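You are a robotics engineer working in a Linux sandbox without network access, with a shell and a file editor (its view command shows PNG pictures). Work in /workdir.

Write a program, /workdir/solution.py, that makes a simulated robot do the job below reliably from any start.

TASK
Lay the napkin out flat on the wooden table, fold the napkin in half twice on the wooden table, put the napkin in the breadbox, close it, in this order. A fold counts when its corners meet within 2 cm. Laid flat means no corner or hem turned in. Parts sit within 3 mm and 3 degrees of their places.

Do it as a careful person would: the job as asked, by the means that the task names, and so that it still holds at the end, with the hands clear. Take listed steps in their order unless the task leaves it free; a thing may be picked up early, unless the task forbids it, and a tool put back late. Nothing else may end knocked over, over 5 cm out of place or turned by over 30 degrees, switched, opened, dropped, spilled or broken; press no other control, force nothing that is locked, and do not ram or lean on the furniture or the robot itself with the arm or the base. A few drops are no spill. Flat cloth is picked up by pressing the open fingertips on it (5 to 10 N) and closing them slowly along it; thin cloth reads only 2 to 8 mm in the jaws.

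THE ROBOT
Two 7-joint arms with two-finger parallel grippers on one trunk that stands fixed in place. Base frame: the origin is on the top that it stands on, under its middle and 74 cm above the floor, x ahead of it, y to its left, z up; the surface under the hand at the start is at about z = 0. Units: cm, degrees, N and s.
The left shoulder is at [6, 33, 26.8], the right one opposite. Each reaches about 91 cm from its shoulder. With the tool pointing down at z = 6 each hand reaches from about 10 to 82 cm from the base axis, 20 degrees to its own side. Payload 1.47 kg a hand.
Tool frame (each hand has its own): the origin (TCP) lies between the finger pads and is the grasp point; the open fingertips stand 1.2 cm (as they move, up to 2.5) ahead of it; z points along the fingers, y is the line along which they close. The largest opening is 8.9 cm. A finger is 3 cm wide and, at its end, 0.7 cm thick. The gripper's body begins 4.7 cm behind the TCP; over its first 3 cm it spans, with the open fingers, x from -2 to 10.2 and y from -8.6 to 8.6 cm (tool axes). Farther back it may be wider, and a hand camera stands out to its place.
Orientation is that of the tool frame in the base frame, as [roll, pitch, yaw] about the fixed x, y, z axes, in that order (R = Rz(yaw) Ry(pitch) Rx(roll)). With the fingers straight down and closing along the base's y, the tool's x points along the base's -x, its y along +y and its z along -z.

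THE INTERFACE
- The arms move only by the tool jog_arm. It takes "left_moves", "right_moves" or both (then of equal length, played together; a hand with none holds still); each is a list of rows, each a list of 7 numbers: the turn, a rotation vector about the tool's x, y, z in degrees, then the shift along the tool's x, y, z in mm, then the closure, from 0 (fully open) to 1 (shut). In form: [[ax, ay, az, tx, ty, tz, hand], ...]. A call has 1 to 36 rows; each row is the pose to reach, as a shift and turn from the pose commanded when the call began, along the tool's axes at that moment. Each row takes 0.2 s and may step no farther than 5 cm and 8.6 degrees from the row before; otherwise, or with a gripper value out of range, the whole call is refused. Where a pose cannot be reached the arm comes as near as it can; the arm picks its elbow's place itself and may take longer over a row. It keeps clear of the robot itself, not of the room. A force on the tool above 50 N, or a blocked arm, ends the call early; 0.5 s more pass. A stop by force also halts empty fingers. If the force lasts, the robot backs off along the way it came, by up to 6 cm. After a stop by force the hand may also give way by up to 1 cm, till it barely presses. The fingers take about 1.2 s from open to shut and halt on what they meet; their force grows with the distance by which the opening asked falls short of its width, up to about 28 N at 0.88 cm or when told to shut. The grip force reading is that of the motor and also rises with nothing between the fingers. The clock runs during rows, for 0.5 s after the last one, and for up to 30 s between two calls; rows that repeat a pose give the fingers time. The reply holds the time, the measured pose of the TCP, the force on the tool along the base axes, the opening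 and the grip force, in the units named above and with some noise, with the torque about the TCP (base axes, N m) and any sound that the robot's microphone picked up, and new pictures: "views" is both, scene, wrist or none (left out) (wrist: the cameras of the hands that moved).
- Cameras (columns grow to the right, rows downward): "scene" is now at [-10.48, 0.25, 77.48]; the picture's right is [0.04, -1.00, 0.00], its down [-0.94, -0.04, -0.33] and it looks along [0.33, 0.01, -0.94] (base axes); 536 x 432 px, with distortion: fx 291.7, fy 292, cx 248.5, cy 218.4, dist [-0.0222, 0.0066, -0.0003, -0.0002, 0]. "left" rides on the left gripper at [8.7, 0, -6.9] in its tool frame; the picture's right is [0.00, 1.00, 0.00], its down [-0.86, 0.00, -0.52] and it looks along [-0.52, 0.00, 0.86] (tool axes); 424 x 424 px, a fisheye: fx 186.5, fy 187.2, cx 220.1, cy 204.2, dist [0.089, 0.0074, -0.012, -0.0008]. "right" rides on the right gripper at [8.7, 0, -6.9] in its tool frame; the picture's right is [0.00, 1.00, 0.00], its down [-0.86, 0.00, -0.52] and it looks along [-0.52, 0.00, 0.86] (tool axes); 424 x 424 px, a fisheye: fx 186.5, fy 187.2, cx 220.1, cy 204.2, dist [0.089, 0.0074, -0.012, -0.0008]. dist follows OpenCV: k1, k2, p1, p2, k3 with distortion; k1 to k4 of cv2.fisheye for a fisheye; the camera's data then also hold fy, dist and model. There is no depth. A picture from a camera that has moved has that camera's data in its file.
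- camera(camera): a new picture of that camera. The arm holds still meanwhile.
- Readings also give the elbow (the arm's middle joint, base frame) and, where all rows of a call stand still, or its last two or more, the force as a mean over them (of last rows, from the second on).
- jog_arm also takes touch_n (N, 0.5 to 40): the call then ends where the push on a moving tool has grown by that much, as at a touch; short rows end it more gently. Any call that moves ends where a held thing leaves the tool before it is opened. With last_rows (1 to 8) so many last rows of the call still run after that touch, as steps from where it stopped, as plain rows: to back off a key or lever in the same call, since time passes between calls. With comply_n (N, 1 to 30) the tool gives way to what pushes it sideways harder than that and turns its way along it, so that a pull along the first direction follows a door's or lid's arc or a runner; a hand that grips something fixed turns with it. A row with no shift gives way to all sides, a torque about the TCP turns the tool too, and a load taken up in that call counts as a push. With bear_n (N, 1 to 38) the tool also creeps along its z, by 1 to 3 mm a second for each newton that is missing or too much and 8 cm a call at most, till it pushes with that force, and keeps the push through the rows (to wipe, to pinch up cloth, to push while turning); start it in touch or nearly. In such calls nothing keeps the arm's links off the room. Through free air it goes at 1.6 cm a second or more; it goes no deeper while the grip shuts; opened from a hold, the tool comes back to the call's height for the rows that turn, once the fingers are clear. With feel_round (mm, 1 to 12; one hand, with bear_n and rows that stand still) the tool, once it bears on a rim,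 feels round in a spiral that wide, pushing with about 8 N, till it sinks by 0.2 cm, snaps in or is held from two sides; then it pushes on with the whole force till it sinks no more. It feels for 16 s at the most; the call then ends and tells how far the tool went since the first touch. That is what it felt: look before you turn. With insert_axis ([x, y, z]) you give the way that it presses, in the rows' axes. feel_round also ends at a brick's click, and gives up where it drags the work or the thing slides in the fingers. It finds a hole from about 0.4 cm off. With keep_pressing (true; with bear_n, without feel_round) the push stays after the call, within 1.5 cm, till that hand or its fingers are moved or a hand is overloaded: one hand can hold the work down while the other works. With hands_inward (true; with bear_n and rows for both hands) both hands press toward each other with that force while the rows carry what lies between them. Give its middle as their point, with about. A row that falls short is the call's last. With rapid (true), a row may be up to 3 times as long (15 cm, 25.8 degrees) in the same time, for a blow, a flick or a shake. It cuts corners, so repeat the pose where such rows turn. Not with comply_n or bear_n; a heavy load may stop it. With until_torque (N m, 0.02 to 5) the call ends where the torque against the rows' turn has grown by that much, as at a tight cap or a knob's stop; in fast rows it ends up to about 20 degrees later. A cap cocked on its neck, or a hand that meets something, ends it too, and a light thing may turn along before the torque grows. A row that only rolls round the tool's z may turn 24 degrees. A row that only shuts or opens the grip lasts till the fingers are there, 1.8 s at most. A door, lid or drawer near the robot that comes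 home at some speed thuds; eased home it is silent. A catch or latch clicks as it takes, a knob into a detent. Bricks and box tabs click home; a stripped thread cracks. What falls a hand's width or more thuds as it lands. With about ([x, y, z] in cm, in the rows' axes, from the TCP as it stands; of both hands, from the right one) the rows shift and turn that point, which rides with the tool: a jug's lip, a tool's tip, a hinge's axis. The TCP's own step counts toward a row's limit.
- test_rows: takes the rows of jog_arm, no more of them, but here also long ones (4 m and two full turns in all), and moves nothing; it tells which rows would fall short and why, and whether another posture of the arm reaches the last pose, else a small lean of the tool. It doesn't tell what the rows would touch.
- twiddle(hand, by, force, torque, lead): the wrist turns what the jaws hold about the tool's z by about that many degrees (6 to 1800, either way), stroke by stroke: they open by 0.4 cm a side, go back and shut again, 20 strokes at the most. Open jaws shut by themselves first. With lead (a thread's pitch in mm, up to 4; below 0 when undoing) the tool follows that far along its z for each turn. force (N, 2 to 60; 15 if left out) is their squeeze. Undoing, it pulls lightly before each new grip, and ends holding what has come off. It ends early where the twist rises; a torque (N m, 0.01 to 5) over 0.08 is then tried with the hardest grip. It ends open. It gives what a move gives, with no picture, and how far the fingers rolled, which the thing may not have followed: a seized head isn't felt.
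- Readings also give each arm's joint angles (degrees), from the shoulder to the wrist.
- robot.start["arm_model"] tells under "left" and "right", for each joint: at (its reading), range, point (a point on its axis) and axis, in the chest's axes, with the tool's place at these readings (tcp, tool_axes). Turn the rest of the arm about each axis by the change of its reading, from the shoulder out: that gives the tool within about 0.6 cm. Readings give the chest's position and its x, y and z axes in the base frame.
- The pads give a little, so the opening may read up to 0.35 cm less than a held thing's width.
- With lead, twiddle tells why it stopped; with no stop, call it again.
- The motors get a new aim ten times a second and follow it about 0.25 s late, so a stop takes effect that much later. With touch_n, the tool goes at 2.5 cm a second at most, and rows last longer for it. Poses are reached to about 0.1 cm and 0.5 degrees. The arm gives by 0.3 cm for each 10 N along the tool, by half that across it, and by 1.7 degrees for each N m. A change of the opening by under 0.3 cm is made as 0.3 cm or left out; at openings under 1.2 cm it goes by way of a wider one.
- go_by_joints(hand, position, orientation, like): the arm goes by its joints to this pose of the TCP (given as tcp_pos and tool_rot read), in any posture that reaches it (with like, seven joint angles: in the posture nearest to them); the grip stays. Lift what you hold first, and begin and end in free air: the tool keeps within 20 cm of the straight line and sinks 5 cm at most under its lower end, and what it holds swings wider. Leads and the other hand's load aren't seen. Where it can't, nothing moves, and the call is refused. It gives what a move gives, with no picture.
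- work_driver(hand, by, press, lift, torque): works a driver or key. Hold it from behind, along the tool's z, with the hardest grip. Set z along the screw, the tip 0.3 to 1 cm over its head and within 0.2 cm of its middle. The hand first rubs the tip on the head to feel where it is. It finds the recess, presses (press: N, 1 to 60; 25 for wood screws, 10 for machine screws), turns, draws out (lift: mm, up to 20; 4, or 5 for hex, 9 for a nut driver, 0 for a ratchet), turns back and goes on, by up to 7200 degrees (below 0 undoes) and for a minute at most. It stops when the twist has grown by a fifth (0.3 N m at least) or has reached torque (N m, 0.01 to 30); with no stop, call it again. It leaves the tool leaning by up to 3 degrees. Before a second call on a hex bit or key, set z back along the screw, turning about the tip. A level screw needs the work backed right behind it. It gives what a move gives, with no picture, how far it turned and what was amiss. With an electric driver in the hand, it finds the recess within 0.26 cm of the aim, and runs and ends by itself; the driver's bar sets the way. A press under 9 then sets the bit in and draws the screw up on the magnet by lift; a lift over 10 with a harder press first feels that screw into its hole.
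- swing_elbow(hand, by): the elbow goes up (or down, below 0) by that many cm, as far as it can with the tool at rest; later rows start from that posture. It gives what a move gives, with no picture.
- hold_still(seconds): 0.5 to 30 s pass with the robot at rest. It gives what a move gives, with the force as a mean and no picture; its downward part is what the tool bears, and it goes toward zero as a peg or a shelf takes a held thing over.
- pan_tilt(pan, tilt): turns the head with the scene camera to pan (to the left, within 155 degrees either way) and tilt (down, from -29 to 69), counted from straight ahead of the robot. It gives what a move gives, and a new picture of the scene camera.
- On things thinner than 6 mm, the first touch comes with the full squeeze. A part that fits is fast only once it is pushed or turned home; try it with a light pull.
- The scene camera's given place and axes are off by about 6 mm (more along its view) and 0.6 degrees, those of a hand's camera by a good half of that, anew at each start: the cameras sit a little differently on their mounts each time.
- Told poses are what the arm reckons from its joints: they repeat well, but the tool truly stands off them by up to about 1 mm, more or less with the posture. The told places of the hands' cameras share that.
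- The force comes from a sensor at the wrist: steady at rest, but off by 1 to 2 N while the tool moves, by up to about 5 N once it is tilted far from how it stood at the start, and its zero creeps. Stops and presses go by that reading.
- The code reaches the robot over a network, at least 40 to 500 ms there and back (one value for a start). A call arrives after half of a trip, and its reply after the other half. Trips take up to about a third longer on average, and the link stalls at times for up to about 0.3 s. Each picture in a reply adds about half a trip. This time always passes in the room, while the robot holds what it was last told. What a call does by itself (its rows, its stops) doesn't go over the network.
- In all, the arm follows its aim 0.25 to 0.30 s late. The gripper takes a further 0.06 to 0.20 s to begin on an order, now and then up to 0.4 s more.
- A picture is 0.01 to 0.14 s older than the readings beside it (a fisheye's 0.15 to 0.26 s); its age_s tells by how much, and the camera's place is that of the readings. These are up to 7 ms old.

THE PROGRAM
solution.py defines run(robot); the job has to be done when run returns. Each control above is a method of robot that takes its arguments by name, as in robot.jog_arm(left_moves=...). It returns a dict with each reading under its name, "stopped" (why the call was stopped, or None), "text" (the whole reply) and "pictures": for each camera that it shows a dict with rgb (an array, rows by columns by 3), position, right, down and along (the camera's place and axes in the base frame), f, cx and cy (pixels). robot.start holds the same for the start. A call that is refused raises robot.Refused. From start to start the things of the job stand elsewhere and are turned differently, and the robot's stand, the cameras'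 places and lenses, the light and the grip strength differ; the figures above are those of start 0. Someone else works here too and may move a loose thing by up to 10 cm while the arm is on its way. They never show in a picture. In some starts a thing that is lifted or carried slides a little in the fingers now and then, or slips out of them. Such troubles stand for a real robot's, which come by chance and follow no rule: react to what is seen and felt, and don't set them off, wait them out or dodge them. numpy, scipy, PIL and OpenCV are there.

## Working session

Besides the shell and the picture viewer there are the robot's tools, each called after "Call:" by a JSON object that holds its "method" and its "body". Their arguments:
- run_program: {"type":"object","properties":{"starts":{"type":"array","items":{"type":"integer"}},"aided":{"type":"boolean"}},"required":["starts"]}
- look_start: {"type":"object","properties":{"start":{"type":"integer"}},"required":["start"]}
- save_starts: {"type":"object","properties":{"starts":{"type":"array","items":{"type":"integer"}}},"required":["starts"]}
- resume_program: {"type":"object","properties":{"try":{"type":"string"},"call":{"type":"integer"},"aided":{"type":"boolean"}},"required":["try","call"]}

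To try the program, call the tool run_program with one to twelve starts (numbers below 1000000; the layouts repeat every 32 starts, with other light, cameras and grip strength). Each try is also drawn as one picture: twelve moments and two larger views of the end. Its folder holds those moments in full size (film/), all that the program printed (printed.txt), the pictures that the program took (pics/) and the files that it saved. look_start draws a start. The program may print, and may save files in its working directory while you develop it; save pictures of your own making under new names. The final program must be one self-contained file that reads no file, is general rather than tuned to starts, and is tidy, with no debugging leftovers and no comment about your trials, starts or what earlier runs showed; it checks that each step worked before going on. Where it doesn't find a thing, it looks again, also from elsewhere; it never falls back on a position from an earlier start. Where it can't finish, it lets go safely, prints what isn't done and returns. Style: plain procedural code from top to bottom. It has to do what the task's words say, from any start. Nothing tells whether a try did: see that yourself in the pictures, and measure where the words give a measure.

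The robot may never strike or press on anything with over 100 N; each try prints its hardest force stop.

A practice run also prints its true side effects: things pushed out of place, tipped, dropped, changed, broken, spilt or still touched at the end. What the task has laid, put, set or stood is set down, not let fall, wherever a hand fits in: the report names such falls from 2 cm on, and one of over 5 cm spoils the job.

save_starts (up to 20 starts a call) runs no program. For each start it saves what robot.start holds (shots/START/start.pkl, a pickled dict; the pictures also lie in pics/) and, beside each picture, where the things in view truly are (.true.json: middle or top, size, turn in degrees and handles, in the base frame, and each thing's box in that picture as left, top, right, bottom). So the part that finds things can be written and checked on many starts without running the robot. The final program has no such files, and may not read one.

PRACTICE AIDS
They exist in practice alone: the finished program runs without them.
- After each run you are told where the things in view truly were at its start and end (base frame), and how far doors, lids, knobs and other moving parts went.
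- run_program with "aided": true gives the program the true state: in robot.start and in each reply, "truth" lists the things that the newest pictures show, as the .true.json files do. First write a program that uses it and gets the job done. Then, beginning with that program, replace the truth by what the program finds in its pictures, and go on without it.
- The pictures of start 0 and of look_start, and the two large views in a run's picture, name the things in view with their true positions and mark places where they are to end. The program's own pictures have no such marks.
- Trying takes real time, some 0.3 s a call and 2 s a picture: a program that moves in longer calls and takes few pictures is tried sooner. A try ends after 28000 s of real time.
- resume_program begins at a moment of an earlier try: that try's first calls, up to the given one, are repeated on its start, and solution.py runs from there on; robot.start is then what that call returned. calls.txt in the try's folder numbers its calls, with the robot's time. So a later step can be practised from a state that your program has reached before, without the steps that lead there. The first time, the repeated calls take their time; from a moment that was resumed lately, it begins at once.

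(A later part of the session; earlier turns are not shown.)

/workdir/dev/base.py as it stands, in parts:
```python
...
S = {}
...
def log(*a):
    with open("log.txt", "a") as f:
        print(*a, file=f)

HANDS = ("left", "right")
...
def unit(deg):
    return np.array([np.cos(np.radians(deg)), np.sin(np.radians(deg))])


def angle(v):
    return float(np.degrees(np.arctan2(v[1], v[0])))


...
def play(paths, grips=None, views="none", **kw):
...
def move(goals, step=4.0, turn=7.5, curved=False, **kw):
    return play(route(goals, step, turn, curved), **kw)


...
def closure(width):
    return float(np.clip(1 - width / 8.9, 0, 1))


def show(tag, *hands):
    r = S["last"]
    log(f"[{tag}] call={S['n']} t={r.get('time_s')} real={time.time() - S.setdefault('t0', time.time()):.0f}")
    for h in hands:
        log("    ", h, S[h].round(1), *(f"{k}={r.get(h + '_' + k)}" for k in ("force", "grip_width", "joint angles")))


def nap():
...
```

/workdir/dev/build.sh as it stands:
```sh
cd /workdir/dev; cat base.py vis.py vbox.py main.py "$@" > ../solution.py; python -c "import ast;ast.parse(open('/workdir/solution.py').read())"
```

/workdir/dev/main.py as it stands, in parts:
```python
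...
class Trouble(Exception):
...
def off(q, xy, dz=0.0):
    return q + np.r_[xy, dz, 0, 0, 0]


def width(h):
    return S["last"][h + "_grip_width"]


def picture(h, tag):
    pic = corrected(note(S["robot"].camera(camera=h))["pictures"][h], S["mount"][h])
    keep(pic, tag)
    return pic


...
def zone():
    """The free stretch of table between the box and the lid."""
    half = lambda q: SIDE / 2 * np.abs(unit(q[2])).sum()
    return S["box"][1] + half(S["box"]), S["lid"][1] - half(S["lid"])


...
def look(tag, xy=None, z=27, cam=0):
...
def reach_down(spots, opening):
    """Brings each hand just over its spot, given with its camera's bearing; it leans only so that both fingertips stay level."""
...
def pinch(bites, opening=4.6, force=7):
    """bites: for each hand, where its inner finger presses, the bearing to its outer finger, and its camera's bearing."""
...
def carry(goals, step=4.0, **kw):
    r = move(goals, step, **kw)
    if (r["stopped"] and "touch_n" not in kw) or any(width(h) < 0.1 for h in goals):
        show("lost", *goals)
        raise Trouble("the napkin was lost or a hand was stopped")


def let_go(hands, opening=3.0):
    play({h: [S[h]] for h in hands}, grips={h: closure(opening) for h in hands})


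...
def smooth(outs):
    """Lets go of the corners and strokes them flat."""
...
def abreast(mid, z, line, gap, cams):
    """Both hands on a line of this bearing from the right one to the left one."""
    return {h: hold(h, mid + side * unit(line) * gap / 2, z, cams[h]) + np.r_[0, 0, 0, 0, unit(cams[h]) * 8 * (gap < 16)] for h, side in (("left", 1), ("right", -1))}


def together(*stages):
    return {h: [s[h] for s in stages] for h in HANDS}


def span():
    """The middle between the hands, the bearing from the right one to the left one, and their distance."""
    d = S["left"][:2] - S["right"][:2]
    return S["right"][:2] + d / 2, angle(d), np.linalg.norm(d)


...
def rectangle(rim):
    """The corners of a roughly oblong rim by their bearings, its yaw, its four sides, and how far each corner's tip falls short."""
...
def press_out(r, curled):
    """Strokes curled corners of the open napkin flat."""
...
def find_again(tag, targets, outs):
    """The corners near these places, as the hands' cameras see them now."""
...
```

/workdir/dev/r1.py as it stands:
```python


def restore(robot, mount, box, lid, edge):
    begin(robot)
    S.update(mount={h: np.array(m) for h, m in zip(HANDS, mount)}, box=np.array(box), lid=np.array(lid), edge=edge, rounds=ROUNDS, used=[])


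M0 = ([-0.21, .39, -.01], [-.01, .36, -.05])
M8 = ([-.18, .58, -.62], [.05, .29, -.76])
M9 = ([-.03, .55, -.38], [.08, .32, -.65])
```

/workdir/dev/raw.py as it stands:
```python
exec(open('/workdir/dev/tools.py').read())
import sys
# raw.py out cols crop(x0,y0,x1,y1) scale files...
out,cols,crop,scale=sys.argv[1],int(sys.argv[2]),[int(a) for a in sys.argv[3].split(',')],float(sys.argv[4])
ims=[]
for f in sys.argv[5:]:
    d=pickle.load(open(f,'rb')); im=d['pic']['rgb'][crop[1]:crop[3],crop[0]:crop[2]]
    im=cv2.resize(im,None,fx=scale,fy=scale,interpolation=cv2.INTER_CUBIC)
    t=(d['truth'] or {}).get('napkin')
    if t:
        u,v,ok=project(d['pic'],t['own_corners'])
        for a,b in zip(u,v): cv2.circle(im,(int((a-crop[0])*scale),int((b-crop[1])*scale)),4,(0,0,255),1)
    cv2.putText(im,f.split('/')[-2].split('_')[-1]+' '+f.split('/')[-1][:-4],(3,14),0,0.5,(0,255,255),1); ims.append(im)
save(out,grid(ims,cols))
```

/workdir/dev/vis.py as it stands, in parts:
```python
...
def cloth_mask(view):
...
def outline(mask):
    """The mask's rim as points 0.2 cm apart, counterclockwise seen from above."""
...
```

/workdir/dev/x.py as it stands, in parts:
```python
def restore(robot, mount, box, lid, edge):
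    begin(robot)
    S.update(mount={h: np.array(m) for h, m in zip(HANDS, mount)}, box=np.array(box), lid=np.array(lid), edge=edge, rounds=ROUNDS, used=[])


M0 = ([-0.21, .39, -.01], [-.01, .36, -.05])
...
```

```bash
cd /workdir/runs; cat 024*/log.txt; cat 024*/printed.txt | tail; cd ../dev; python raw.py /tmp/a.png 5 70,70,370,330 1.25 $(ls ../runs/024_start0/k0*.pkl | grep -v "_Bm\|half")
```

```text
   rect {45: [53.1, 21.3], 135: [18.3, 23.1], -135: [18.0, 6.6], -45: [52.6, 5.8]} yaw -1 sides [34.8 16.5 34.6 15.5] short [ 0.1  1.  -0.6  0.8] area 556 dent 0.6
[pinch] call=6 t=191.0 real=-0
     left [ 50.4  18.4   2.8 133.6  -4.4   4.3] force=[0.5, 1.4, 7.6] grip_width=0.28 joint angles=[10.6, 17.7, 6.7, 134.3, 2.1, 22.7, 148.7]
     right [  49.8    8.4    2.8 -119.5   -3.3   -5.7] force=[1.9, -0.4, 7.8] grip_width=0.48 joint angles=[30.4, 37.6, 13.9, 102.2, -11.1, 35.3, 169.3]
     napkin [[18.9, 21.4, 0.4], [50.5, 18.4, 0.2], [50.2, 18.8, 0.1], [19.8, 22.5, 0.3]] 0.46 2.7 apart [ 0.5  1.4 30.6 31.  31.4 31.7]
   SHORT left 0.6410322988634853 [ 59.6  18.2   5.5 133.6  -5.5   5.8] [ 59.3  18.2   4.9 133.7  -5.4   5.8] ["left joints allow a turn about the tool's z of: [360.0, -70.0]", "right joints allow a turn about the tool's z of: [40.0, -360.0]"]
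   SHORT right 0.7688413230590961 [  59.     8.2    5.5 -119.5   -3.9   -7. ] [  58.6    8.     4.8 -119.5   -3.6   -6.5] ["left joints allow a turn about the tool's z of: [360.0, -70.0]", "right joints allow a turn about the tool's z of: [40.0, -360.0]"]
[look] call=10 t=196.1 real=64
     left [47.1 18.6 17.1 95.8 -0.9  8.2] force=[-0.5, -0.5, -0.4] grip_width=0.25 joint angles=[3.6, -4.7, 12.4, 132.9, 11.5, 49.0, 104.5]
     right [ 46.8   8.5  17.1 -96.   -1.2  -8.1] force=[0.0, 0.8, -0.3] grip_width=0.28 joint angles=[26.6, 20.7, 19.5, 102.9, -2.3, 51.0, 141.8]
   target left [27.5 22.8] [28.  22.9]
   target right [27.2  6.4] [27.7  7.5]
     napkin [[27.8, 21.3, 0.4], [47.1, 18.4, 14.5], [47.1, 18.8, 14.5], [29.0, 22.6, 0.3]] 0.29 17.0 apart [ 0.4  1.8 23.3 23.4 24.  24.1]
[look] call=13 t=199.2 real=100
     left [37.1 19.6 10.2 63.6  3.5  7.1] force=[0.2, -3.9, -0.8] grip_width=0.25 joint angles=[8.4, -12.2, 11.5, 152.5, 15.5, 41.5, 71.5]
     right [ 36.9   9.5  10.3 -75.6   2.2  -8.1] force=[0.0, 4.0, -0.1] grip_width=0.28 joint angles=[25.6, 18.7, 27.5, 119.3, -2.7, 39.0, 129.1]
   target left [28.  22.9] [27.9 23. ]
   target right [27.7  7.5] [27.7  7.4]
     napkin [[27.8, 21.3, 0.4], [37.0, 19.4, 7.7], [37.2, 19.7, 7.6], [29.0, 22.6, 0.3]] 0.25 10.2 apart [ 0.4  1.8 11.4 11.4 11.9 11.9]
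[down] call=16 t=202.1 real=138
     left [31.  19.8  3.6 43.4  5.4  5.7] force=[1.5, -8.0, 2.5] grip_width=0.28 joint angles=[14.1, -8.8, 11.9, 164.0, 19.8, 28.4, 51.5]
     right [ 31.   10.1   3.6 -63.3   3.6  -7.5] force=[-1.1, 8.0, 1.1] grip_width=0.28 joint angles=[29.6, 23.9, 27.9, 126.5, -7.9, 28.3, 125.1]
     napkin [[26.9, 21.5, 0.5], [30.8, 19.6, 1.0], [31.2, 19.8, 1.0], [28.0, 22.9, 0.4]] 0.22 3.5 apart [0.4 1.8 4.4 4.4 4.5 4.7]
   SHORT left 0.6337980750996329 [31.2 19.7  6.8 43.6  5.1  6.1] [30.8 19.9  6.3 43.2  6.2  5.1] ["left joints allow a turn about the tool's z of: [290.0, -130.0]", "right joints allow a turn about the tool's z of: [60.0, -340.0]"]
   SHORT right 0.8895504482602431 [ 30.9  10.3   6.6 -63.2   3.5  -7.9] [ 31.2   9.6   6.3 -63.8   3.4  -6.9] ["left joints allow a turn about the tool's z of: [290.0, -130.0]", "right joints allow a turn about the tool's z of: [60.0, -340.0]"]
     napkin [[26.8, 21.5, 0.5], [32.1, 18.3, 3.0], [32.5, 18.9, 2.6], [27.9, 23.0, 0.4]] 0.22 3.7 apart [0.8 1.9 6.5 6.6 6.7 6.8]
     napkin [[26.4, 21.9, 0.2], [27.7, 17.9, 1.5], [25.1, 23.2, 1.9], [27.7, 23.5, 0.1]] 0.24 2.6 apart [2.1 2.5 3.2 4.4 5.8 5.9]
[quarter] call=31 t=221.2 real=260
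     napkin [[26.4, 21.9, 0.2], [27.7, 17.9, 1.5], [25.1, 23.2, 1.9], [27.7, 23.5, 0.1]] 0.24 2.6 apart [2.1 2.5 3.2 4.4 5.8 5.9]
   rect {45: [41.8, 20.9], 135: [24.8, 24.2], -135: [21.7, 7.6], -45: [38.4, 4.2]} yaw -10 sides [17.3 16.9 17.  16.9] short [0.9 0.1 0.6 1.4] area 284 dent 1.1
[pinch] call=36 t=233.0 real=311
     left [27.5 20.4  3.  35.  11.1  8.5] force=[-1.4, 1.3, 11.0] grip_width=0.64 joint angles=[17.4, -10.7, 7.4, 166.8, 25.6, 33.2, 36.9]
     right [ 25.6   9.4   3.  -72.    1.6  -5.8] force=[-2.0, -0.7, 7.8] grip_width=0.31 joint angles=[29.4, 21.1, 33.1, 133.2, -16.6, 25.6, 147.1]
     napkin [[26.9, 21.4, 0.0], [27.8, 17.8, 1.2], [26.9, 19.7, 1.0], [28.1, 23.1, 0.1]] 0.22 2.9 apart [2.  2.1 2.1 3.7 3.9 5.4]
   SHORT left 0.6150796696197806 [46.6 -8.3 24.  45.   5.7  5.7] [46.7 -8.4 23.4 45.2  6.   5.5] ["left joints allow a turn about the tool's z of: [290.0, -90.0]", "right joints allow a turn about the tool's z of: [100.0, -250.0]"]
     napkin [[42.4, 3.9, 0.1], [49.3, -21.1, 6.4], [46.4, -8.9, 21.3], [45.2, 3.9, 0.1]] 0.26 22.5 apart [ 2.8 19.5 24.8 25.1 26.1 26.7]
[down] call=42 t=244.5 real=443
     left [32.5 -8.3  4.5 45.1  5.9  5.6] force=[-1.0, 0.2, 0.0] grip_width=0.64 joint angles=[32.0, 21.7, 23.0, 125.1, -0.5, 33.8, 99.0]
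     right [ 32.4 -19.6   4.4 -61.8   3.8  -6.8] force=[0.0, -0.1, 0.1] grip_width=0.2 joint angles=[5.8, -9.6, 19.8, 162.7, 23.4, 28.8, 66.4]
     napkin [[43.6, 2.7, 0.1], [46.1, -21.1, 1.1], [32.2, -8.9, 2.4], [46.4, 2.2, 0.1]] 0.32 5.7 apart [ 2.8 16.4 18.2 18.5 23.3 24. ]
     napkin [[43.6, 2.7, 0.1], [46.5, -21.0, 1.2], [32.6, -7.1, 2.3], [46.4, 2.2, 0.1]] 0.33 5.6 apart [ 2.8 14.9 16.8 19.7 23.2 23.9]
     napkin [[44.0, 2.4, 0.1], [45.0, -21.3, 1.1], [27.8, -6.1, 1.7], [46.9, 1.3, 0.1]] 0.34 5.7 apart [ 3.1 18.4 20.5 22.7 23.  23.7]
     napkin [[44.0, 2.4, 0.1], [45.0, -21.3, 1.1], [27.8, -6.1, 1.7], [46.9, 1.3, 0.1]] 0.34 5.7 apart [ 3.1 18.4 20.5 22.7 23.  23.7]
   rect {45: [49.6, 1.4], 135: [28.2, 1.4], -135: [28.5, -21.6], -45: [50.6, -22.6]} yaw 0 sides [21.3 23.  22.1 24. ] short [-0.2  1.3  2.1  4.6] area 434 dent 4.6
```

View /tmp/a.png

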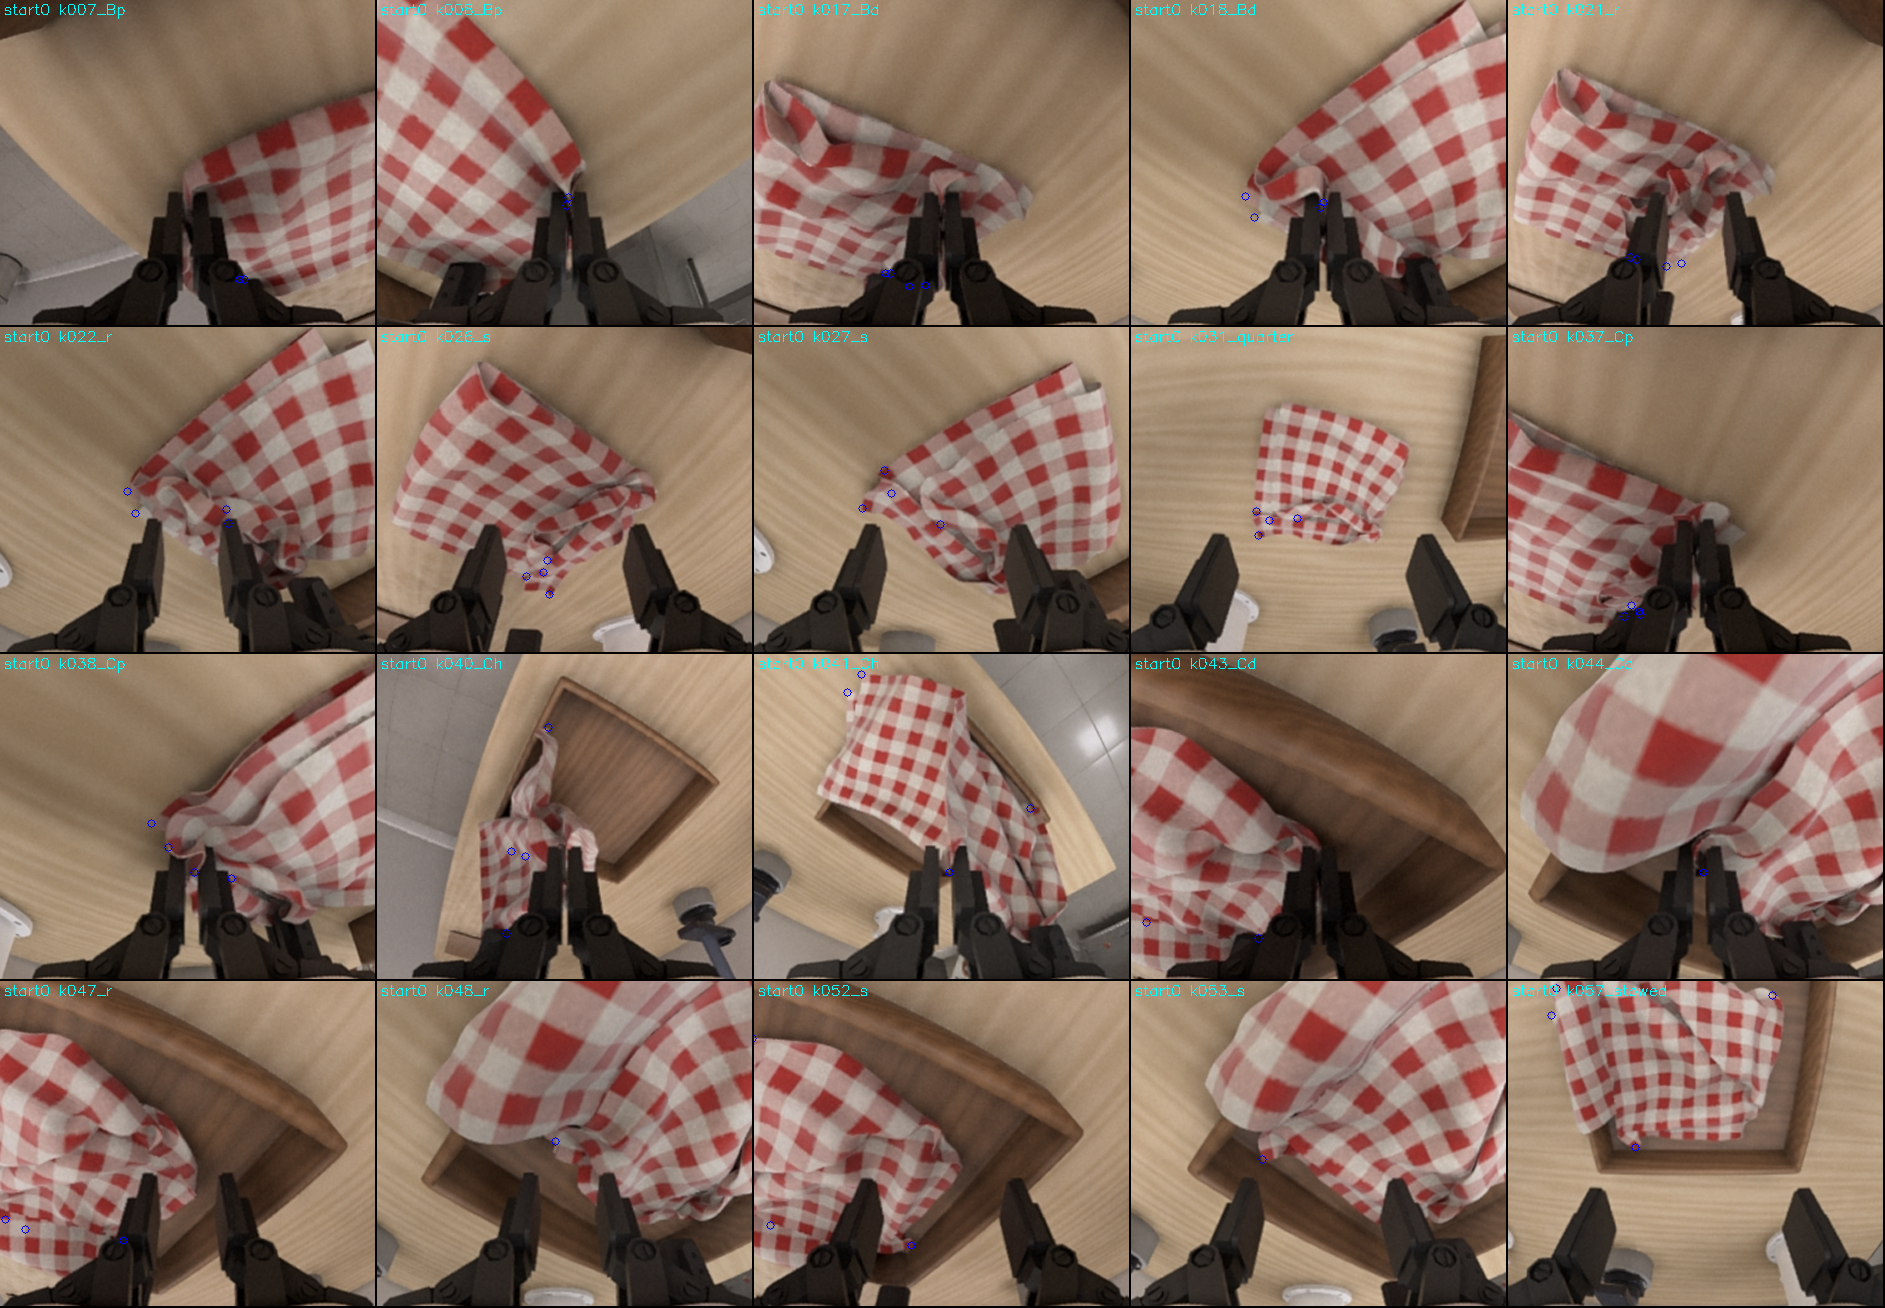

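```bash
cd /workdir/dev && cat > r2.py <<'E'


def ridge(points, cams, opening=6.2, force=7):
    reach_down({h: (points[h], cams[h]) for h in HANDS}, opening)
    widths = [opening] * 4 + list(np.linspace(opening, 0, 9)[1:]) + [0]
    play({h: [S[h] + [0, 0, 0, 0.3 * (i % 2), 0, 0] for i, w in enumerate(widths)] for h in HANDS}, grips={h: [closure(w) for w in widths] for h in HANDS}, bear_n=force)
    show("ridge", *HANDS)
    picture("left", "p"); nap()


def hang_and_lay(end, way, line, lean=25, stages=((-25, 18), (-22, 16.2), (-17, 15), (-11, 10.5), (-5, 6), (0, 3.7))):
    mid, line0, gap = span()
    cams = {h: S[h][3] for h in HANDS}
    turned = {h: cams[h] + line - line0 for h in HANDS}
    gap += 0.15
    carry(together(abreast(mid, 19, line0, gap, cams), abreast(end + stages[0][0] * unit(way), 20.5, line, gap, turned)), 2.5)
    show("hang", *HANDS)
    picture("left", "h"); nap()
    tipped = lambda q, s: {h: q[h] + np.r_[0, 0, 0, 0, unit(way) * lean * np.clip(1 + s / 17, 0, 1)] for h in HANDS}
    carry(together(*[tipped(abreast(end + s * unit(way), z, line, gap, turned), s) for s, z in stages]), 2)
    show("down", *HANDS)
    picture("right", "d"); picture("left", "d"); nap()
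    let_go(HANDS, 2.0)
    move({h: [off(S[h], 2.5 * unit(way), 1.2), off(S[h], 4 * unit(way), 8) * [1, 1, 1, 1, 0.5, 0.5]] for h in HANDS}, 2)


def mid_fold_1(r):
    c, yaw = r["corners"], r["yaw"]
    near, far = (c[135] + c[-135]) / 2, (c[45] + c[-45]) / 2
    ridge({"right": near + 1.8 * unit(yaw), "left": far - 1.8 * unit(yaw)}, {"right": yaw, "left": yaw})
    hang_and_lay(np.array([span()[0][0], zone()[0] + 14]), -90, 0)
    return rectangle(outline(cloth_mask(look("half", [39, zone()[0] + 20], 22))))


def mid_fold_2(r, opening=6.2, force=7):
    c, yaw = r["corners"], r["yaw"]
    right, left = (c[-45] + c[-135]) / 2, (c[45] + c[135]) / 2
    ridge({"right": right + 1.8 * unit(yaw + 90), "left": left - 1.8 * unit(yaw + 90)}, {"right": yaw - 90, "left": yaw + 90}, opening, force)
    if width("left") > 0.85:
        raise Trouble("jam")
    hang_and_lay(np.array([50, zone()[0] + 17]), 0, 90, 18, ((-23, 18), (-20.5, 16.2), (-16, 15), (-10.5, 10.5), (-5, 6), (0, 3.9)))
    return rectangle(outline(cloth_mask(look("quarter", [40, zone()[0] + 17], 18))))
E
cat r1.py r2.py > x.py && cat >> x.py <<'E'


def run(robot):
    restore(robot, M0, [38.1, -13.9, 0], [38.9, 58, 0], 54.4)
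    r = rectangle(outline(cloth_mask(look("u01"))))
    try:
        mid_fold_2(mid_fold_1(r))
    except Trouble as e:
        log("TROUBLE", e)
E
sh build.sh x.py
```

```text
(no output)
```

Call:
{"method": "resume_program", "body": {"try": "014_start0", "call": 54, "aided": true}}

```text
start 0: the program ran to its end; ended at 211 s after 36 calls; force stops 0; side effects: none; picture: runs/025_start0/film.png
truly, at the start (base frame, cm): napkin middle [7.6, 58.5, 1.8], its own corners [[5.6, 62.8, 0.1], [13.8, 66.0, 1.2], [14.9, 55.0, 0.4], [-1.5, 51.3, 0.1]], 27% lying open; wooden table top [15.3, 16.0, 0.0], turned -90.0 degrees; breadbox inside top [38.3, -14.0, 0.6], turned 90.0 degrees; breadbox lid middle [39.3, 58.0, 2.1], turned 90.0 degrees; breadbox middle [38.3, -14.0, 2.5], turned 90.0 degrees
truly, at the end (base frame, cm): napkin middle [43.1, 15.0, 0.4], its own corners [[32.6, 21.2, 0.6], [36.0, 22.6, 1.1], [36.5, 23.8, 0.1], [35.1, 22.1, 1.5]], 26% lying open; wooden table top [15.3, 16.0, 0.0], turned -90.0 degrees; breadbox inside top [40.7, -18.5, 0.6], turned 97.0 degrees; breadbox lid middle [39.3, 58.0, 2.1], turned 90.0 degrees; breadbox middle [40.7, -18.5, 2.5], turned 97.0 degrees
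```

```bash
cd /workdir/runs; cat 025*/log.txt; cat 025*/printed.txt | tail; cd ../dev; python raw.py /tmp/a.png 4 50,40,390,330 1.3 $(ls ../runs/025_start0/k0*.pkl | grep -v "_Bm")
```

```text
[u01] call=3 t=146.7 real=-0
     napkin [[17.8, 5.5, 0.1], [51.3, 6.8, 1.0], [52.0, 39.7, 0.1], [18.2, 39.0, 0.3]] 0.99 1.0 apart [32.9 33.5 33.5 33.8 46.2 48.4]
   rect {45: [51.9, 39.7], 135: [18.0, 39.6], -135: [17.6, 5.4], -45: [51.7, 5.6]} yaw 0 sides [33.9 34.2 34.1 34.1] short [0.7 0.4 0.3 0.9] area 1154 dent 0.5
[ridge] call=8 t=159.6 real=33
     left [50.2 22.7  2.6  0.4 -0.5  0.1] force=[0.3, 0.5, 7.4] grip_width=0.36 joint angles=[12.3, 17.6, 0.8, 132.7, -0.6, 29.2, 13.9]
     right [19.7 22.7  2.6  0.1  0.3 -0.6] force=[-0.5, 0.4, 6.4] grip_width=0.31 joint angles=[51.8, 38.8, 27.5, 102.8, -24.0, 43.8, 91.5]
     napkin [[17.8, 8.6, 0.1], [51.5, 9.7, 1.0], [52.4, 36.9, 0.1], [18.2, 36.4, 0.4]] 0.85 2.8 apart [27.2 27.8 33.7 34.2 42.7 44.7]
   SHORT right 0.6246799180380302 [ 19.6  37.1  20.5   0.1  -2.5 -12.8] [ 19.6  37.   19.9  -0.1  -2.5 -12. ] ["left joints allow a turn about the tool's z of: [170.0, -180.0]", "right joints allow a turn about the tool's z of: [90.0, -140.0]"]
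[hang] call=10 t=163.4 real=62
     left [50.2 37.  20.1 -0.1  0.5 -0.3] force=[0.0, 0.0, -0.9] grip_width=0.2 joint angles=[3.0, -2.8, -7.9, 124.6, -0.9, 58.6, -4.5]
     right [ 19.6  37.   19.9  -0.1  -2.5 -12. ] force=[0.2, 0.1, -0.3] grip_width=0.31 joint angles=[62.7, 45.2, 27.9, 64.2, -22.6, 63.1, 89.5]
     napkin [[18.1, 36.0, 3.0], [51.5, 35.4, 3.9], [52.5, 36.8, 3.5], [18.6, 37.1, 3.8]] 0.09 20.3 apart [ 1.4  1.8 32.9 33.4 33.9 34.4]
[down] call=12 t=168.2 real=96
     left [ 50.3  12.1   3.7   0.6  -0.1 -25.3] force=[0.2, 0.4, -0.6] grip_width=0.2 joint angles=[31.1, 30.1, 2.8, 109.4, -26.5, 58.2, 51.8]
     right [ 19.7  12.1   3.6   0.3   0.1 -25.5] force=[-0.2, 0.1, 0.0] grip_width=0.31 joint angles=[35.9, 19.1, 29.3, 146.9, -21.8, -6.9, 83.8]
     napkin [[17.7, 27.1, 0.5], [50.9, 25.9, 0.1], [52.5, 27.1, 0.4], [18.3, 26.8, 0.6]] 0.47 3.8 apart [ 0.7  2.  32.6 33.2 34.2 34.8]
[half] call=20 t=178.7 real=130
     napkin [[17.7, 27.1, 0.5], [50.9, 25.9, 0.1], [52.5, 27.1, 0.4], [18.3, 26.8, 0.6]] 0.5 1.9 apart [ 0.7  2.  32.6 33.2 34.2 34.8]
   rect {45: [52.5, 27.3], 135: [17.6, 27.5], -135: [17.7, 11.6], -45: [52.3, 10.4]} yaw 0 sides [34.9 15.9 34.7 16.9] short [ 0.7 -0.   0.3  0.2] area 573 dent 0.9
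[ridge] call=25 t=192.2 real=163
     left [35.3 25.5  2.8 89.8 -0.5  6. ] force=[0.0, 0.9, 5.3] grip_width=0.39 joint angles=[4.8, -5.3, 9.4, 164.0, 19.3, 20.4, 85.9]
     right [ 35.2  13.1   2.8 -90.4  -0.3  -6.4] force=[-0.8, -0.4, 7.6] grip_width=0.48 joint angles=[43.7, 29.1, 13.5, 116.4, -6.4, 29.9, 151.0]
     napkin [[20.2, 27.2, 0.5], [48.3, 26.0, 0.1], [49.5, 27.3, 0.5], [21.3, 27.0, 0.5]] 0.42 2.8 apart [ 1.1  1.8 27.  28.1 28.2 29.3]
[hang] call=27 t=195.7 real=190
     left [27.  21.5 20.2 90.3  0.7  8.1] force=[-0.7, 0.2, -1.3] grip_width=0.28 joint angles=[7.4, -52.4, 12.4, 161.4, 19.0, 69.9, 99.0]
     right [ 27.    8.6  20.  -89.5   0.1  -7.6] force=[0.3, 0.0, -0.3] grip_width=0.48 joint angles=[42.4, -3.6, 19.2, 127.5, 6.4, 49.4, 147.3]
     napkin [[26.7, 21.2, 0.8], [27.9, 22.3, 3.7], [29.1, 23.2, 3.7], [25.5, 22.2, 3.4]] 0.06 20.2 apart [1.5 2.4 3.  3.3 3.7 4.3]
[down] call=29 t=200.4 real=230
     left [50.  21.4  4.  90.5 17.4  8. ] force=[-0.8, 0.6, -0.5] grip_width=0.28 joint angles=[-0.2, 25.4, 11.0, 115.8, 7.5, 55.3, 95.8]
     right [ 50.    8.8   3.9 -90.   18.   -8.1] force=[0.2, -0.1, -0.1] grip_width=0.48 joint angles=[28.6, 47.2, 12.6, 80.8, 9.3, 62.4, 123.0]
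     napkin [[32.6, 21.3, 0.6], [36.0, 22.6, 1.1], [36.5, 23.8, 0.1], [35.1, 22.1, 1.5]] 0.24 3.9 apart [1.1 1.6 2.6 2.8 3.7 4.7]
[quarter] call=36 t=210.7 real=266
     napkin [[32.6, 21.2, 0.6], [36.0, 22.6, 1.1], [36.5, 23.8, 0.1], [35.1, 22.1, 1.5]] 0.26 2.6 apart [1.1 1.6 2.6 2.8 3.7 4.7]
   rect {45: [51.6, 23.6], 135: [32.8, 23.5], -135: [34.2, 6.2], -45: [51.6, 6.5]} yaw 2 sides [18.8 17.3 17.4 17.1] short [0.1 1.2 0.4 0.7] area 306 dent 1.5
```

View /tmp/a.png

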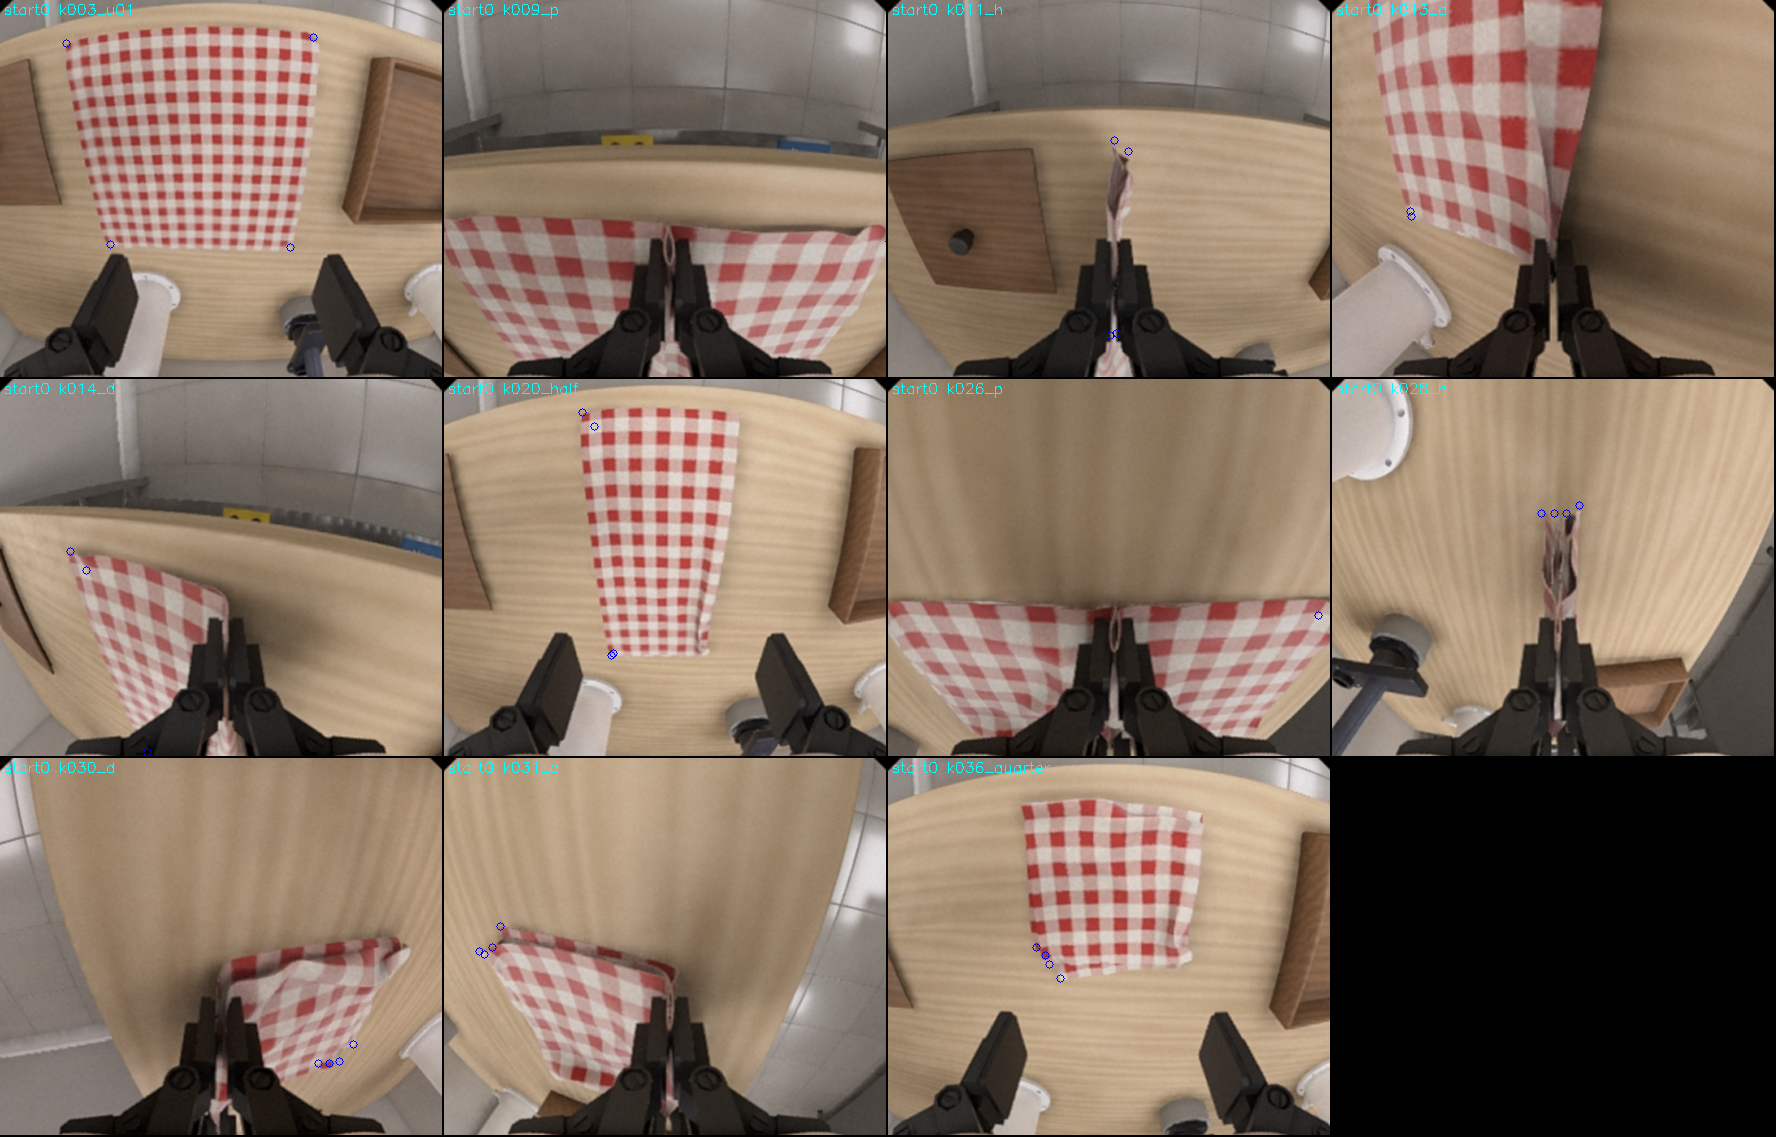

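```bash
cd /workdir/dev && python - <<'E'
s=open('r2.py').read()
s=s.replace('''    ridge({"right": near + 1.8 * unit(yaw), "left": far - 1.8 * unit(yaw)}, {"right": yaw, "left": yaw})
    hang_and_lay(np.array([span()[0][0], zone()[0] + 14]), -90, 0)''','''    k = np.array(S["truth"]["napkin"]["own_corners"])[:, :2]
    k = k[np.argsort(k[:, 0])]
    log("   true mids", k[:2].mean(0), k[2:].mean(0), "seen", near, far)
    near, far = k[:2].mean(0), k[2:].mean(0)
    yaw = angle(far - near)
    ridge({"right": near + 1.6 * unit(yaw), "left": far - 1.6 * unit(yaw)}, {"right": yaw, "left": yaw}, 4.8)
    hang_and_lay(np.array([span()[0][0], zone()[0] + 13]), -90, 0, 30)''')
open('r2.py','w').write(s)
E
cat > r4.py <<'E'


def take_end(r, bite=4.4, skew=28):
    c, yaw = r["corners"], r["yaw"]
    world = lambda v: v[0] * unit(yaw) + v[1] * unit(yaw + 90)
    spots = {"left": np.array([bite, bite]) / 2**0.5, "right": np.array([bite * 0.8, -bite * 0.5])}
    pinch({"left": (c[45] - world(spots["left"]), yaw + 45, yaw + 135), "right": (c[-45] - world(spots["right"]), yaw - skew, yaw - skew - 90)}, bite + 1.2)
    picture("left", "Bp"); nap()
    return spots


def z_fold(r):
    yaw, spots = r["yaw"], take_end(r)
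    mid, line, gap = span()
    cams = {h: S[h][3] for h in HANDS}
    turned = {h: cams[h] - yaw for h in HANDS}
    x, y = S["edge"] - 0.5, zone()[0] + 19
    stage = lambda dx, z: abreast(np.array([x + dx, y]), z, line - yaw, gap, turned)
    carry(together(abreast(mid - [2, 0], 10, line, gap, cams), abreast(mid - [6, 0], 26, line, gap, cams), stage(-2, 35), stage(0, 35), stage(0, 35), stage(0, 35)), 2.5)
    show("hang", *HANDS); picture("left", "Bh"); nap()
    carry(together(stage(0, 33.3), stage(-2.5, 31.3), stage(-6, 30), stage(-13, 23.5), stage(-20.5, 16.6), stage(-20.5, 16.2)), 2)
    outs = {"right": -45, "left": 45}
    targets = find_again("B", {"right": np.array([x - 4, y - 8.3]), "left": np.array([x - 4, y + 8.3])}, outs)

    def end(back, z):
        p = {h: targets[h] - spots[h] for h in HANDS}
        way = angle(p["left"] - p["right"]) - line + yaw
        return abreast((p["left"] + p["right"]) / 2 - unit(way) * back, z, line - yaw + way, gap, {h: turned[h] + way for h in HANDS})

    carry(together(end(11.5, 15.2), end(5, 9), end(5, 9)), 2)
    targets = find_again("B", targets, outs)
    carry(together(end(1, 5.2), end(0, 3.6), end(0, 3.6)), 2)
    show("down", *HANDS); picture("right", "Bd"); picture("left", "Bd"); nap()
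    smooth({h: S[h][3] + side * 90 for h, side in (("left", -1), ("right", 1))})
    return rectangle(outline(cloth_mask(look("quarter", [x - 14, y], 18))))
E
cat r1.py r2.py r4.py > x.py && cat >> x.py <<'E'


def run(robot):
    restore(robot, M0, [38.1, -13.9, 0], [38.9, 58, 0], 54.4)
    r = rectangle(outline(cloth_mask(look("u01"))))
    try:
        r["short"][-45] = 1.0
        press_out(r, [-45])
        r = mid_fold_1(rectangle(outline(cloth_mask(look("u02")))))
        S["peek"] = True
        z_fold(r)
    except Trouble as e:
        log("TROUBLE", e)
E
sh build.sh x.py
```

```text
(no output)
```

Call:
{"method": "resume_program", "body": {"try": "014_start0", "call": 54, "aided": true}}

```text
start 0: the program ran to its end; ended at 246 s after 58 calls; force stops 0; side effects: none; picture: runs/026_start0/film.png
truly, at the start (base frame, cm): napkin middle [7.6, 58.5, 1.8], its own corners [[5.6, 62.8, 0.1], [13.8, 66.0, 1.2], [14.9, 55.0, 0.4], [-1.5, 51.3, 0.1]], 27% lying open; wooden table top [15.3, 16.0, 0.0], turned -90.0 degrees; breadbox inside top [38.3, -14.0, 0.6], turned 90.0 degrees; breadbox lid middle [39.3, 58.0, 2.1], turned 90.0 degrees; breadbox middle [38.3, -14.0, 2.5], turned 90.0 degrees
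truly, at the end (base frame, cm): napkin middle [46.0, 12.4, 0.8], its own corners [[51.8, 17.5, 0.1], [40.8, 8.4, 2.3], [49.3, 22.7, 1.0], [50.8, 20.6, 0.1]], 26% lying open; wooden table top [15.3, 16.0, 0.0], turned -90.0 degrees; breadbox inside top [40.5, -17.7, 0.6], turned 94.0 degrees; breadbox lid middle [39.3, 58.0, 2.1], turned 90.0 degrees; breadbox middle [40.5, -17.7, 2.5], turned 94.0 degrees
```

```bash
cd /workdir/runs; cat 026*/log.txt; cat 026*/printed.txt | tail; cd ../dev; python raw.py /tmp/a.png 5 50,40,390,330 1.1 $(ls ../runs/026_start0/k0*.pkl | grep -v "_u01")
```

```text
[u01] call=3 t=146.7 real=-0
     napkin [[17.8, 5.5, 0.1], [51.3, 6.8, 1.0], [52.0, 39.7, 0.1], [18.2, 39.0, 0.3]] 0.99 1.0 apart [32.9 33.5 33.5 33.8 46.2 48.4]
   rect {45: [51.9, 39.7], 135: [18.0, 39.6], -135: [17.6, 5.4], -45: [51.7, 5.6]} yaw 0 sides [33.9 34.2 34.1 34.1] short [0.7 0.4 0.3 0.9] area 1154 dent 0.5
[u02] call=11 t=161.6 real=32
     napkin [[18.4, 5.0, 0.1], [52.8, 5.2, 0.8], [52.5, 39.2, 0.1], [18.6, 38.6, 0.4]] 0.97 0.8 apart [33.6 33.9 34.  34.4 47.8 48.3]
   rect {45: [52.5, 39.2], 135: [18.4, 39.2], -135: [18.1, 5.0], -45: [52.6, 5.0]} yaw 0 sides [34.1 34.2 34.5 34.2] short [0.8 0.3 0.3 0.2] area 1167 dent 0.6
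   true mids [18.5 21.8] [52.65 22.2 ] seen [18.23116784 22.07660229] [52.55469277 22.1       ]
[ridge] call=16 t=174.7 real=55
     left [51.3 22.2  2.6  1.2 -0.6  0.1] force=[-1.2, 1.0, 6.4] grip_width=0.2 joint angles=[11.2, 19.3, 2.2, 130.1, -1.5, 30.1, 15.8]
     right [20.2 22.1  2.6  0.7 -0.3 -0.7] force=[0.5, -1.5, 7.4] grip_width=0.25 joint angles=[51.3, 37.7, 27.1, 104.4, -24.3, 42.8, 90.7]
     napkin [[18.5, 7.1, 0.1], [52.8, 7.2, 0.8], [54.0, 35.9, 0.1], [19.7, 37.1, 0.4]] 0.87 1.5 apart [28.7 30.  34.3 34.3 44.6 45.7]
   SHORT right 0.7170256690354625 [ 20.1  36.1  20.5   0.5  -2.2 -10.8] [ 20.1  36.   19.8   0.6  -2.1 -10. ] ["left joints allow a turn about the tool's z of: [170.0, -170.0]", "right joints allow a turn about the tool's z of: [100.0, -140.0]"]
[hang] call=18 t=178.6 real=75
     left [51.4 36.1 20.1  0.7  0.5 -0.3] force=[-0.2, 0.4, -0.6] grip_width=0.2 joint angles=[1.8, -0.6, -5.4, 122.2, -0.5, 59.0, -2.7]
     right [ 20.1  36.   19.8   0.6  -2.1 -10. ] force=[0.0, -0.2, -0.4] grip_width=0.25 joint angles=[62.1, 45.0, 27.9, 63.9, -21.9, 65.4, 87.8]
     napkin [[18.7, 35.4, 1.5], [52.7, 34.7, 1.9], [53.8, 35.4, 3.2], [19.8, 36.7, 2.3]] 0.09 19.0 apart [ 1.8  1.9 33.  34.  34.  35.1]
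[down] call=20 t=183.3 real=113
     left [ 51.4  11.    3.8   1.    0.2 -29.7] force=[-0.2, 0.1, -0.4] grip_width=0.2 joint angles=[32.7, 34.7, 3.2, 102.1, -28.4, 64.9, 53.7]
     right [ 20.1  11.2   3.8   0.3   0.2 -30.2] force=[0.0, -0.4, 0.4] grip_width=0.25 joint angles=[31.9, 20.0, 31.0, 150.9, -19.3, -15.3, 78.5]
     napkin [[18.5, 28.0, 0.4], [51.9, 27.6, 0.1], [53.5, 26.4, 0.1], [19.5, 27.4, 0.5]] 0.49 2.8 apart [ 1.2  2.  32.4 33.4 34.  35. ]
[half] call=28 t=194.7 real=151
     napkin [[18.5, 27.9, 0.4], [51.9, 27.6, 0.1], [53.4, 26.4, 0.2], [19.5, 27.3, 0.5]] 0.5 1.3 apart [ 1.2  1.9 32.4 33.4 33.9 34.9]
   rect {45: [53.5, 27.4], 135: [18.3, 28.1], -135: [18.1, 10.9], -45: [53.1, 10.5]} yaw -1 sides [35.2 17.2 35.  16.8] short [ 1.2  0.1 -0.1  0.6] area 597 dent 0.8
[pinch] call=33 t=209.2 real=196
     left [ 50.9  24.4   2.8 134.5  -4.7   4.4] force=[1.2, 1.6, 7.2] grip_width=0.81 joint angles=[6.6, 16.3, 3.5, 136.3, 6.6, 22.3, 138.4]
     right [  50.3   12.9    2.8 -118.5   -3.1   -5.8] force=[1.3, -0.1, 6.3] grip_width=0.25 joint angles=[41.8, 42.5, 4.5, 92.1, -1.9, 39.1, 164.9]
     napkin [[19.3, 27.7, 0.4], [50.6, 25.3, 0.2], [51.7, 24.1, 0.6], [20.3, 27.1, 0.5]] 0.47 2.6 apart [ 1.2  1.7 30.4 31.4 31.5 32.6]
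   SHORT right 0.6877601784093167 [  53.7   11.3   35.  -117.7  -12.5  -15.2] [  53.5   11.4   34.3 -117.8  -12.4  -14.8] ["left joints allow a turn about the tool's z of: [320.0, -30.0]", "right joints allow a turn about the tool's z of: [20.0, -350.0]"]
[hang] call=35 t=214.3 real=243
     left [ 54.   22.9  34.4 134.9  -5.2   5.5] force=[-0.3, 0.5, -0.5] grip_width=0.67 joint angles=[4.6, -2.9, 5.1, 102.8, 5.0, 74.0, 143.4]
     right [  53.5   11.4   34.3 -117.8  -12.4  -14.8] force=[0.0, -0.1, -0.5] grip_width=0.25 joint angles=[39.7, 19.6, 3.2, 79.0, 1.5, 62.4, 159.9]
     napkin [[51.5, 18.3, 0.1], [54.6, 11.1, 23.5], [54.8, 22.4, 32.3], [51.3, 21.5, 0.4]] 0.1 34.9 apart [ 3.2 14.3 24.7 25.5 32.1 32.6]
   target left [49.9 25.4] None
   target right [49.9  8.8] None
     napkin [[51.0, 17.7, 0.1], [35.5, 9.4, 6.1], [34.4, 22.4, 14.0], [50.4, 21.1, 0.1]] 0.3 16.2 apart [ 3.5 15.3 18.6 19.9 21.2 22.2]
   target left [49.9 25.4] None
   target right [49.9  8.8] None
     napkin [[51.0, 17.7, 0.1], [36.5, 9.4, 2.6], [42.6, 21.9, 6.9], [50.4, 21.1, 0.1]] 0.27 8.9 apart [ 3.5 10.4 11.6 14.6 16.9 18.3]
[down] call=43 t=225.1 real=332
     left [ 46.7  22.5   3.6 135.7  -5.5   5.5] force=[-0.2, 0.1, -0.6] grip_width=0.67 joint angles=[5.2, 9.6, 8.5, 145.0, 8.1, 19.0, 141.7]
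     right [  46.3   10.9    3.6 -117.3   -3.6   -7. ] force=[-0.4, -0.2, -0.2] grip_width=0.25 joint angles=[48.4, 34.0, -1.6, 105.7, 5.6, 32.8, 160.0]
     napkin [[51.1, 17.7, 0.1], [39.6, 9.9, 2.7], [47.5, 22.1, 1.5], [50.4, 21.1, 0.1]] 0.26 4.2 apart [ 3.4  3.5  5.9 14.1 14.6 15.8]
     napkin [[51.3, 17.8, 0.1], [39.4, 9.6, 2.7], [49.0, 23.2, 0.7], [50.5, 21.0, 0.1]] 0.27 4.0 apart [ 2.7  3.3  5.9 14.7 16.1 16.8]
     napkin [[51.8, 17.5, 0.1], [40.8, 8.4, 2.3], [49.3, 22.7, 1.0], [50.8, 20.6, 0.1]] 0.26 2.8 apart [ 2.7  3.3  5.8 14.4 15.9 16.7]
[quarter] call=58 t=245.5 real=421
     napkin [[51.8, 17.5, 0.1], [40.8, 8.4, 2.3], [49.3, 22.7, 1.0], [50.8, 20.6, 0.1]] 0.26 2.8 apart [ 2.7  3.3  5.8 14.4 15.9 16.7]
   rect {45: [57.3, 21.6], 135: [36.0, 21.6], -135: [38.2, 3.3], -45: [58.5, 6.3]} yaw 6 sides [21.3 18.4 20.5 15.4] short [1.7 0.5 0.1 1.1] area 349 dent 2.6
```

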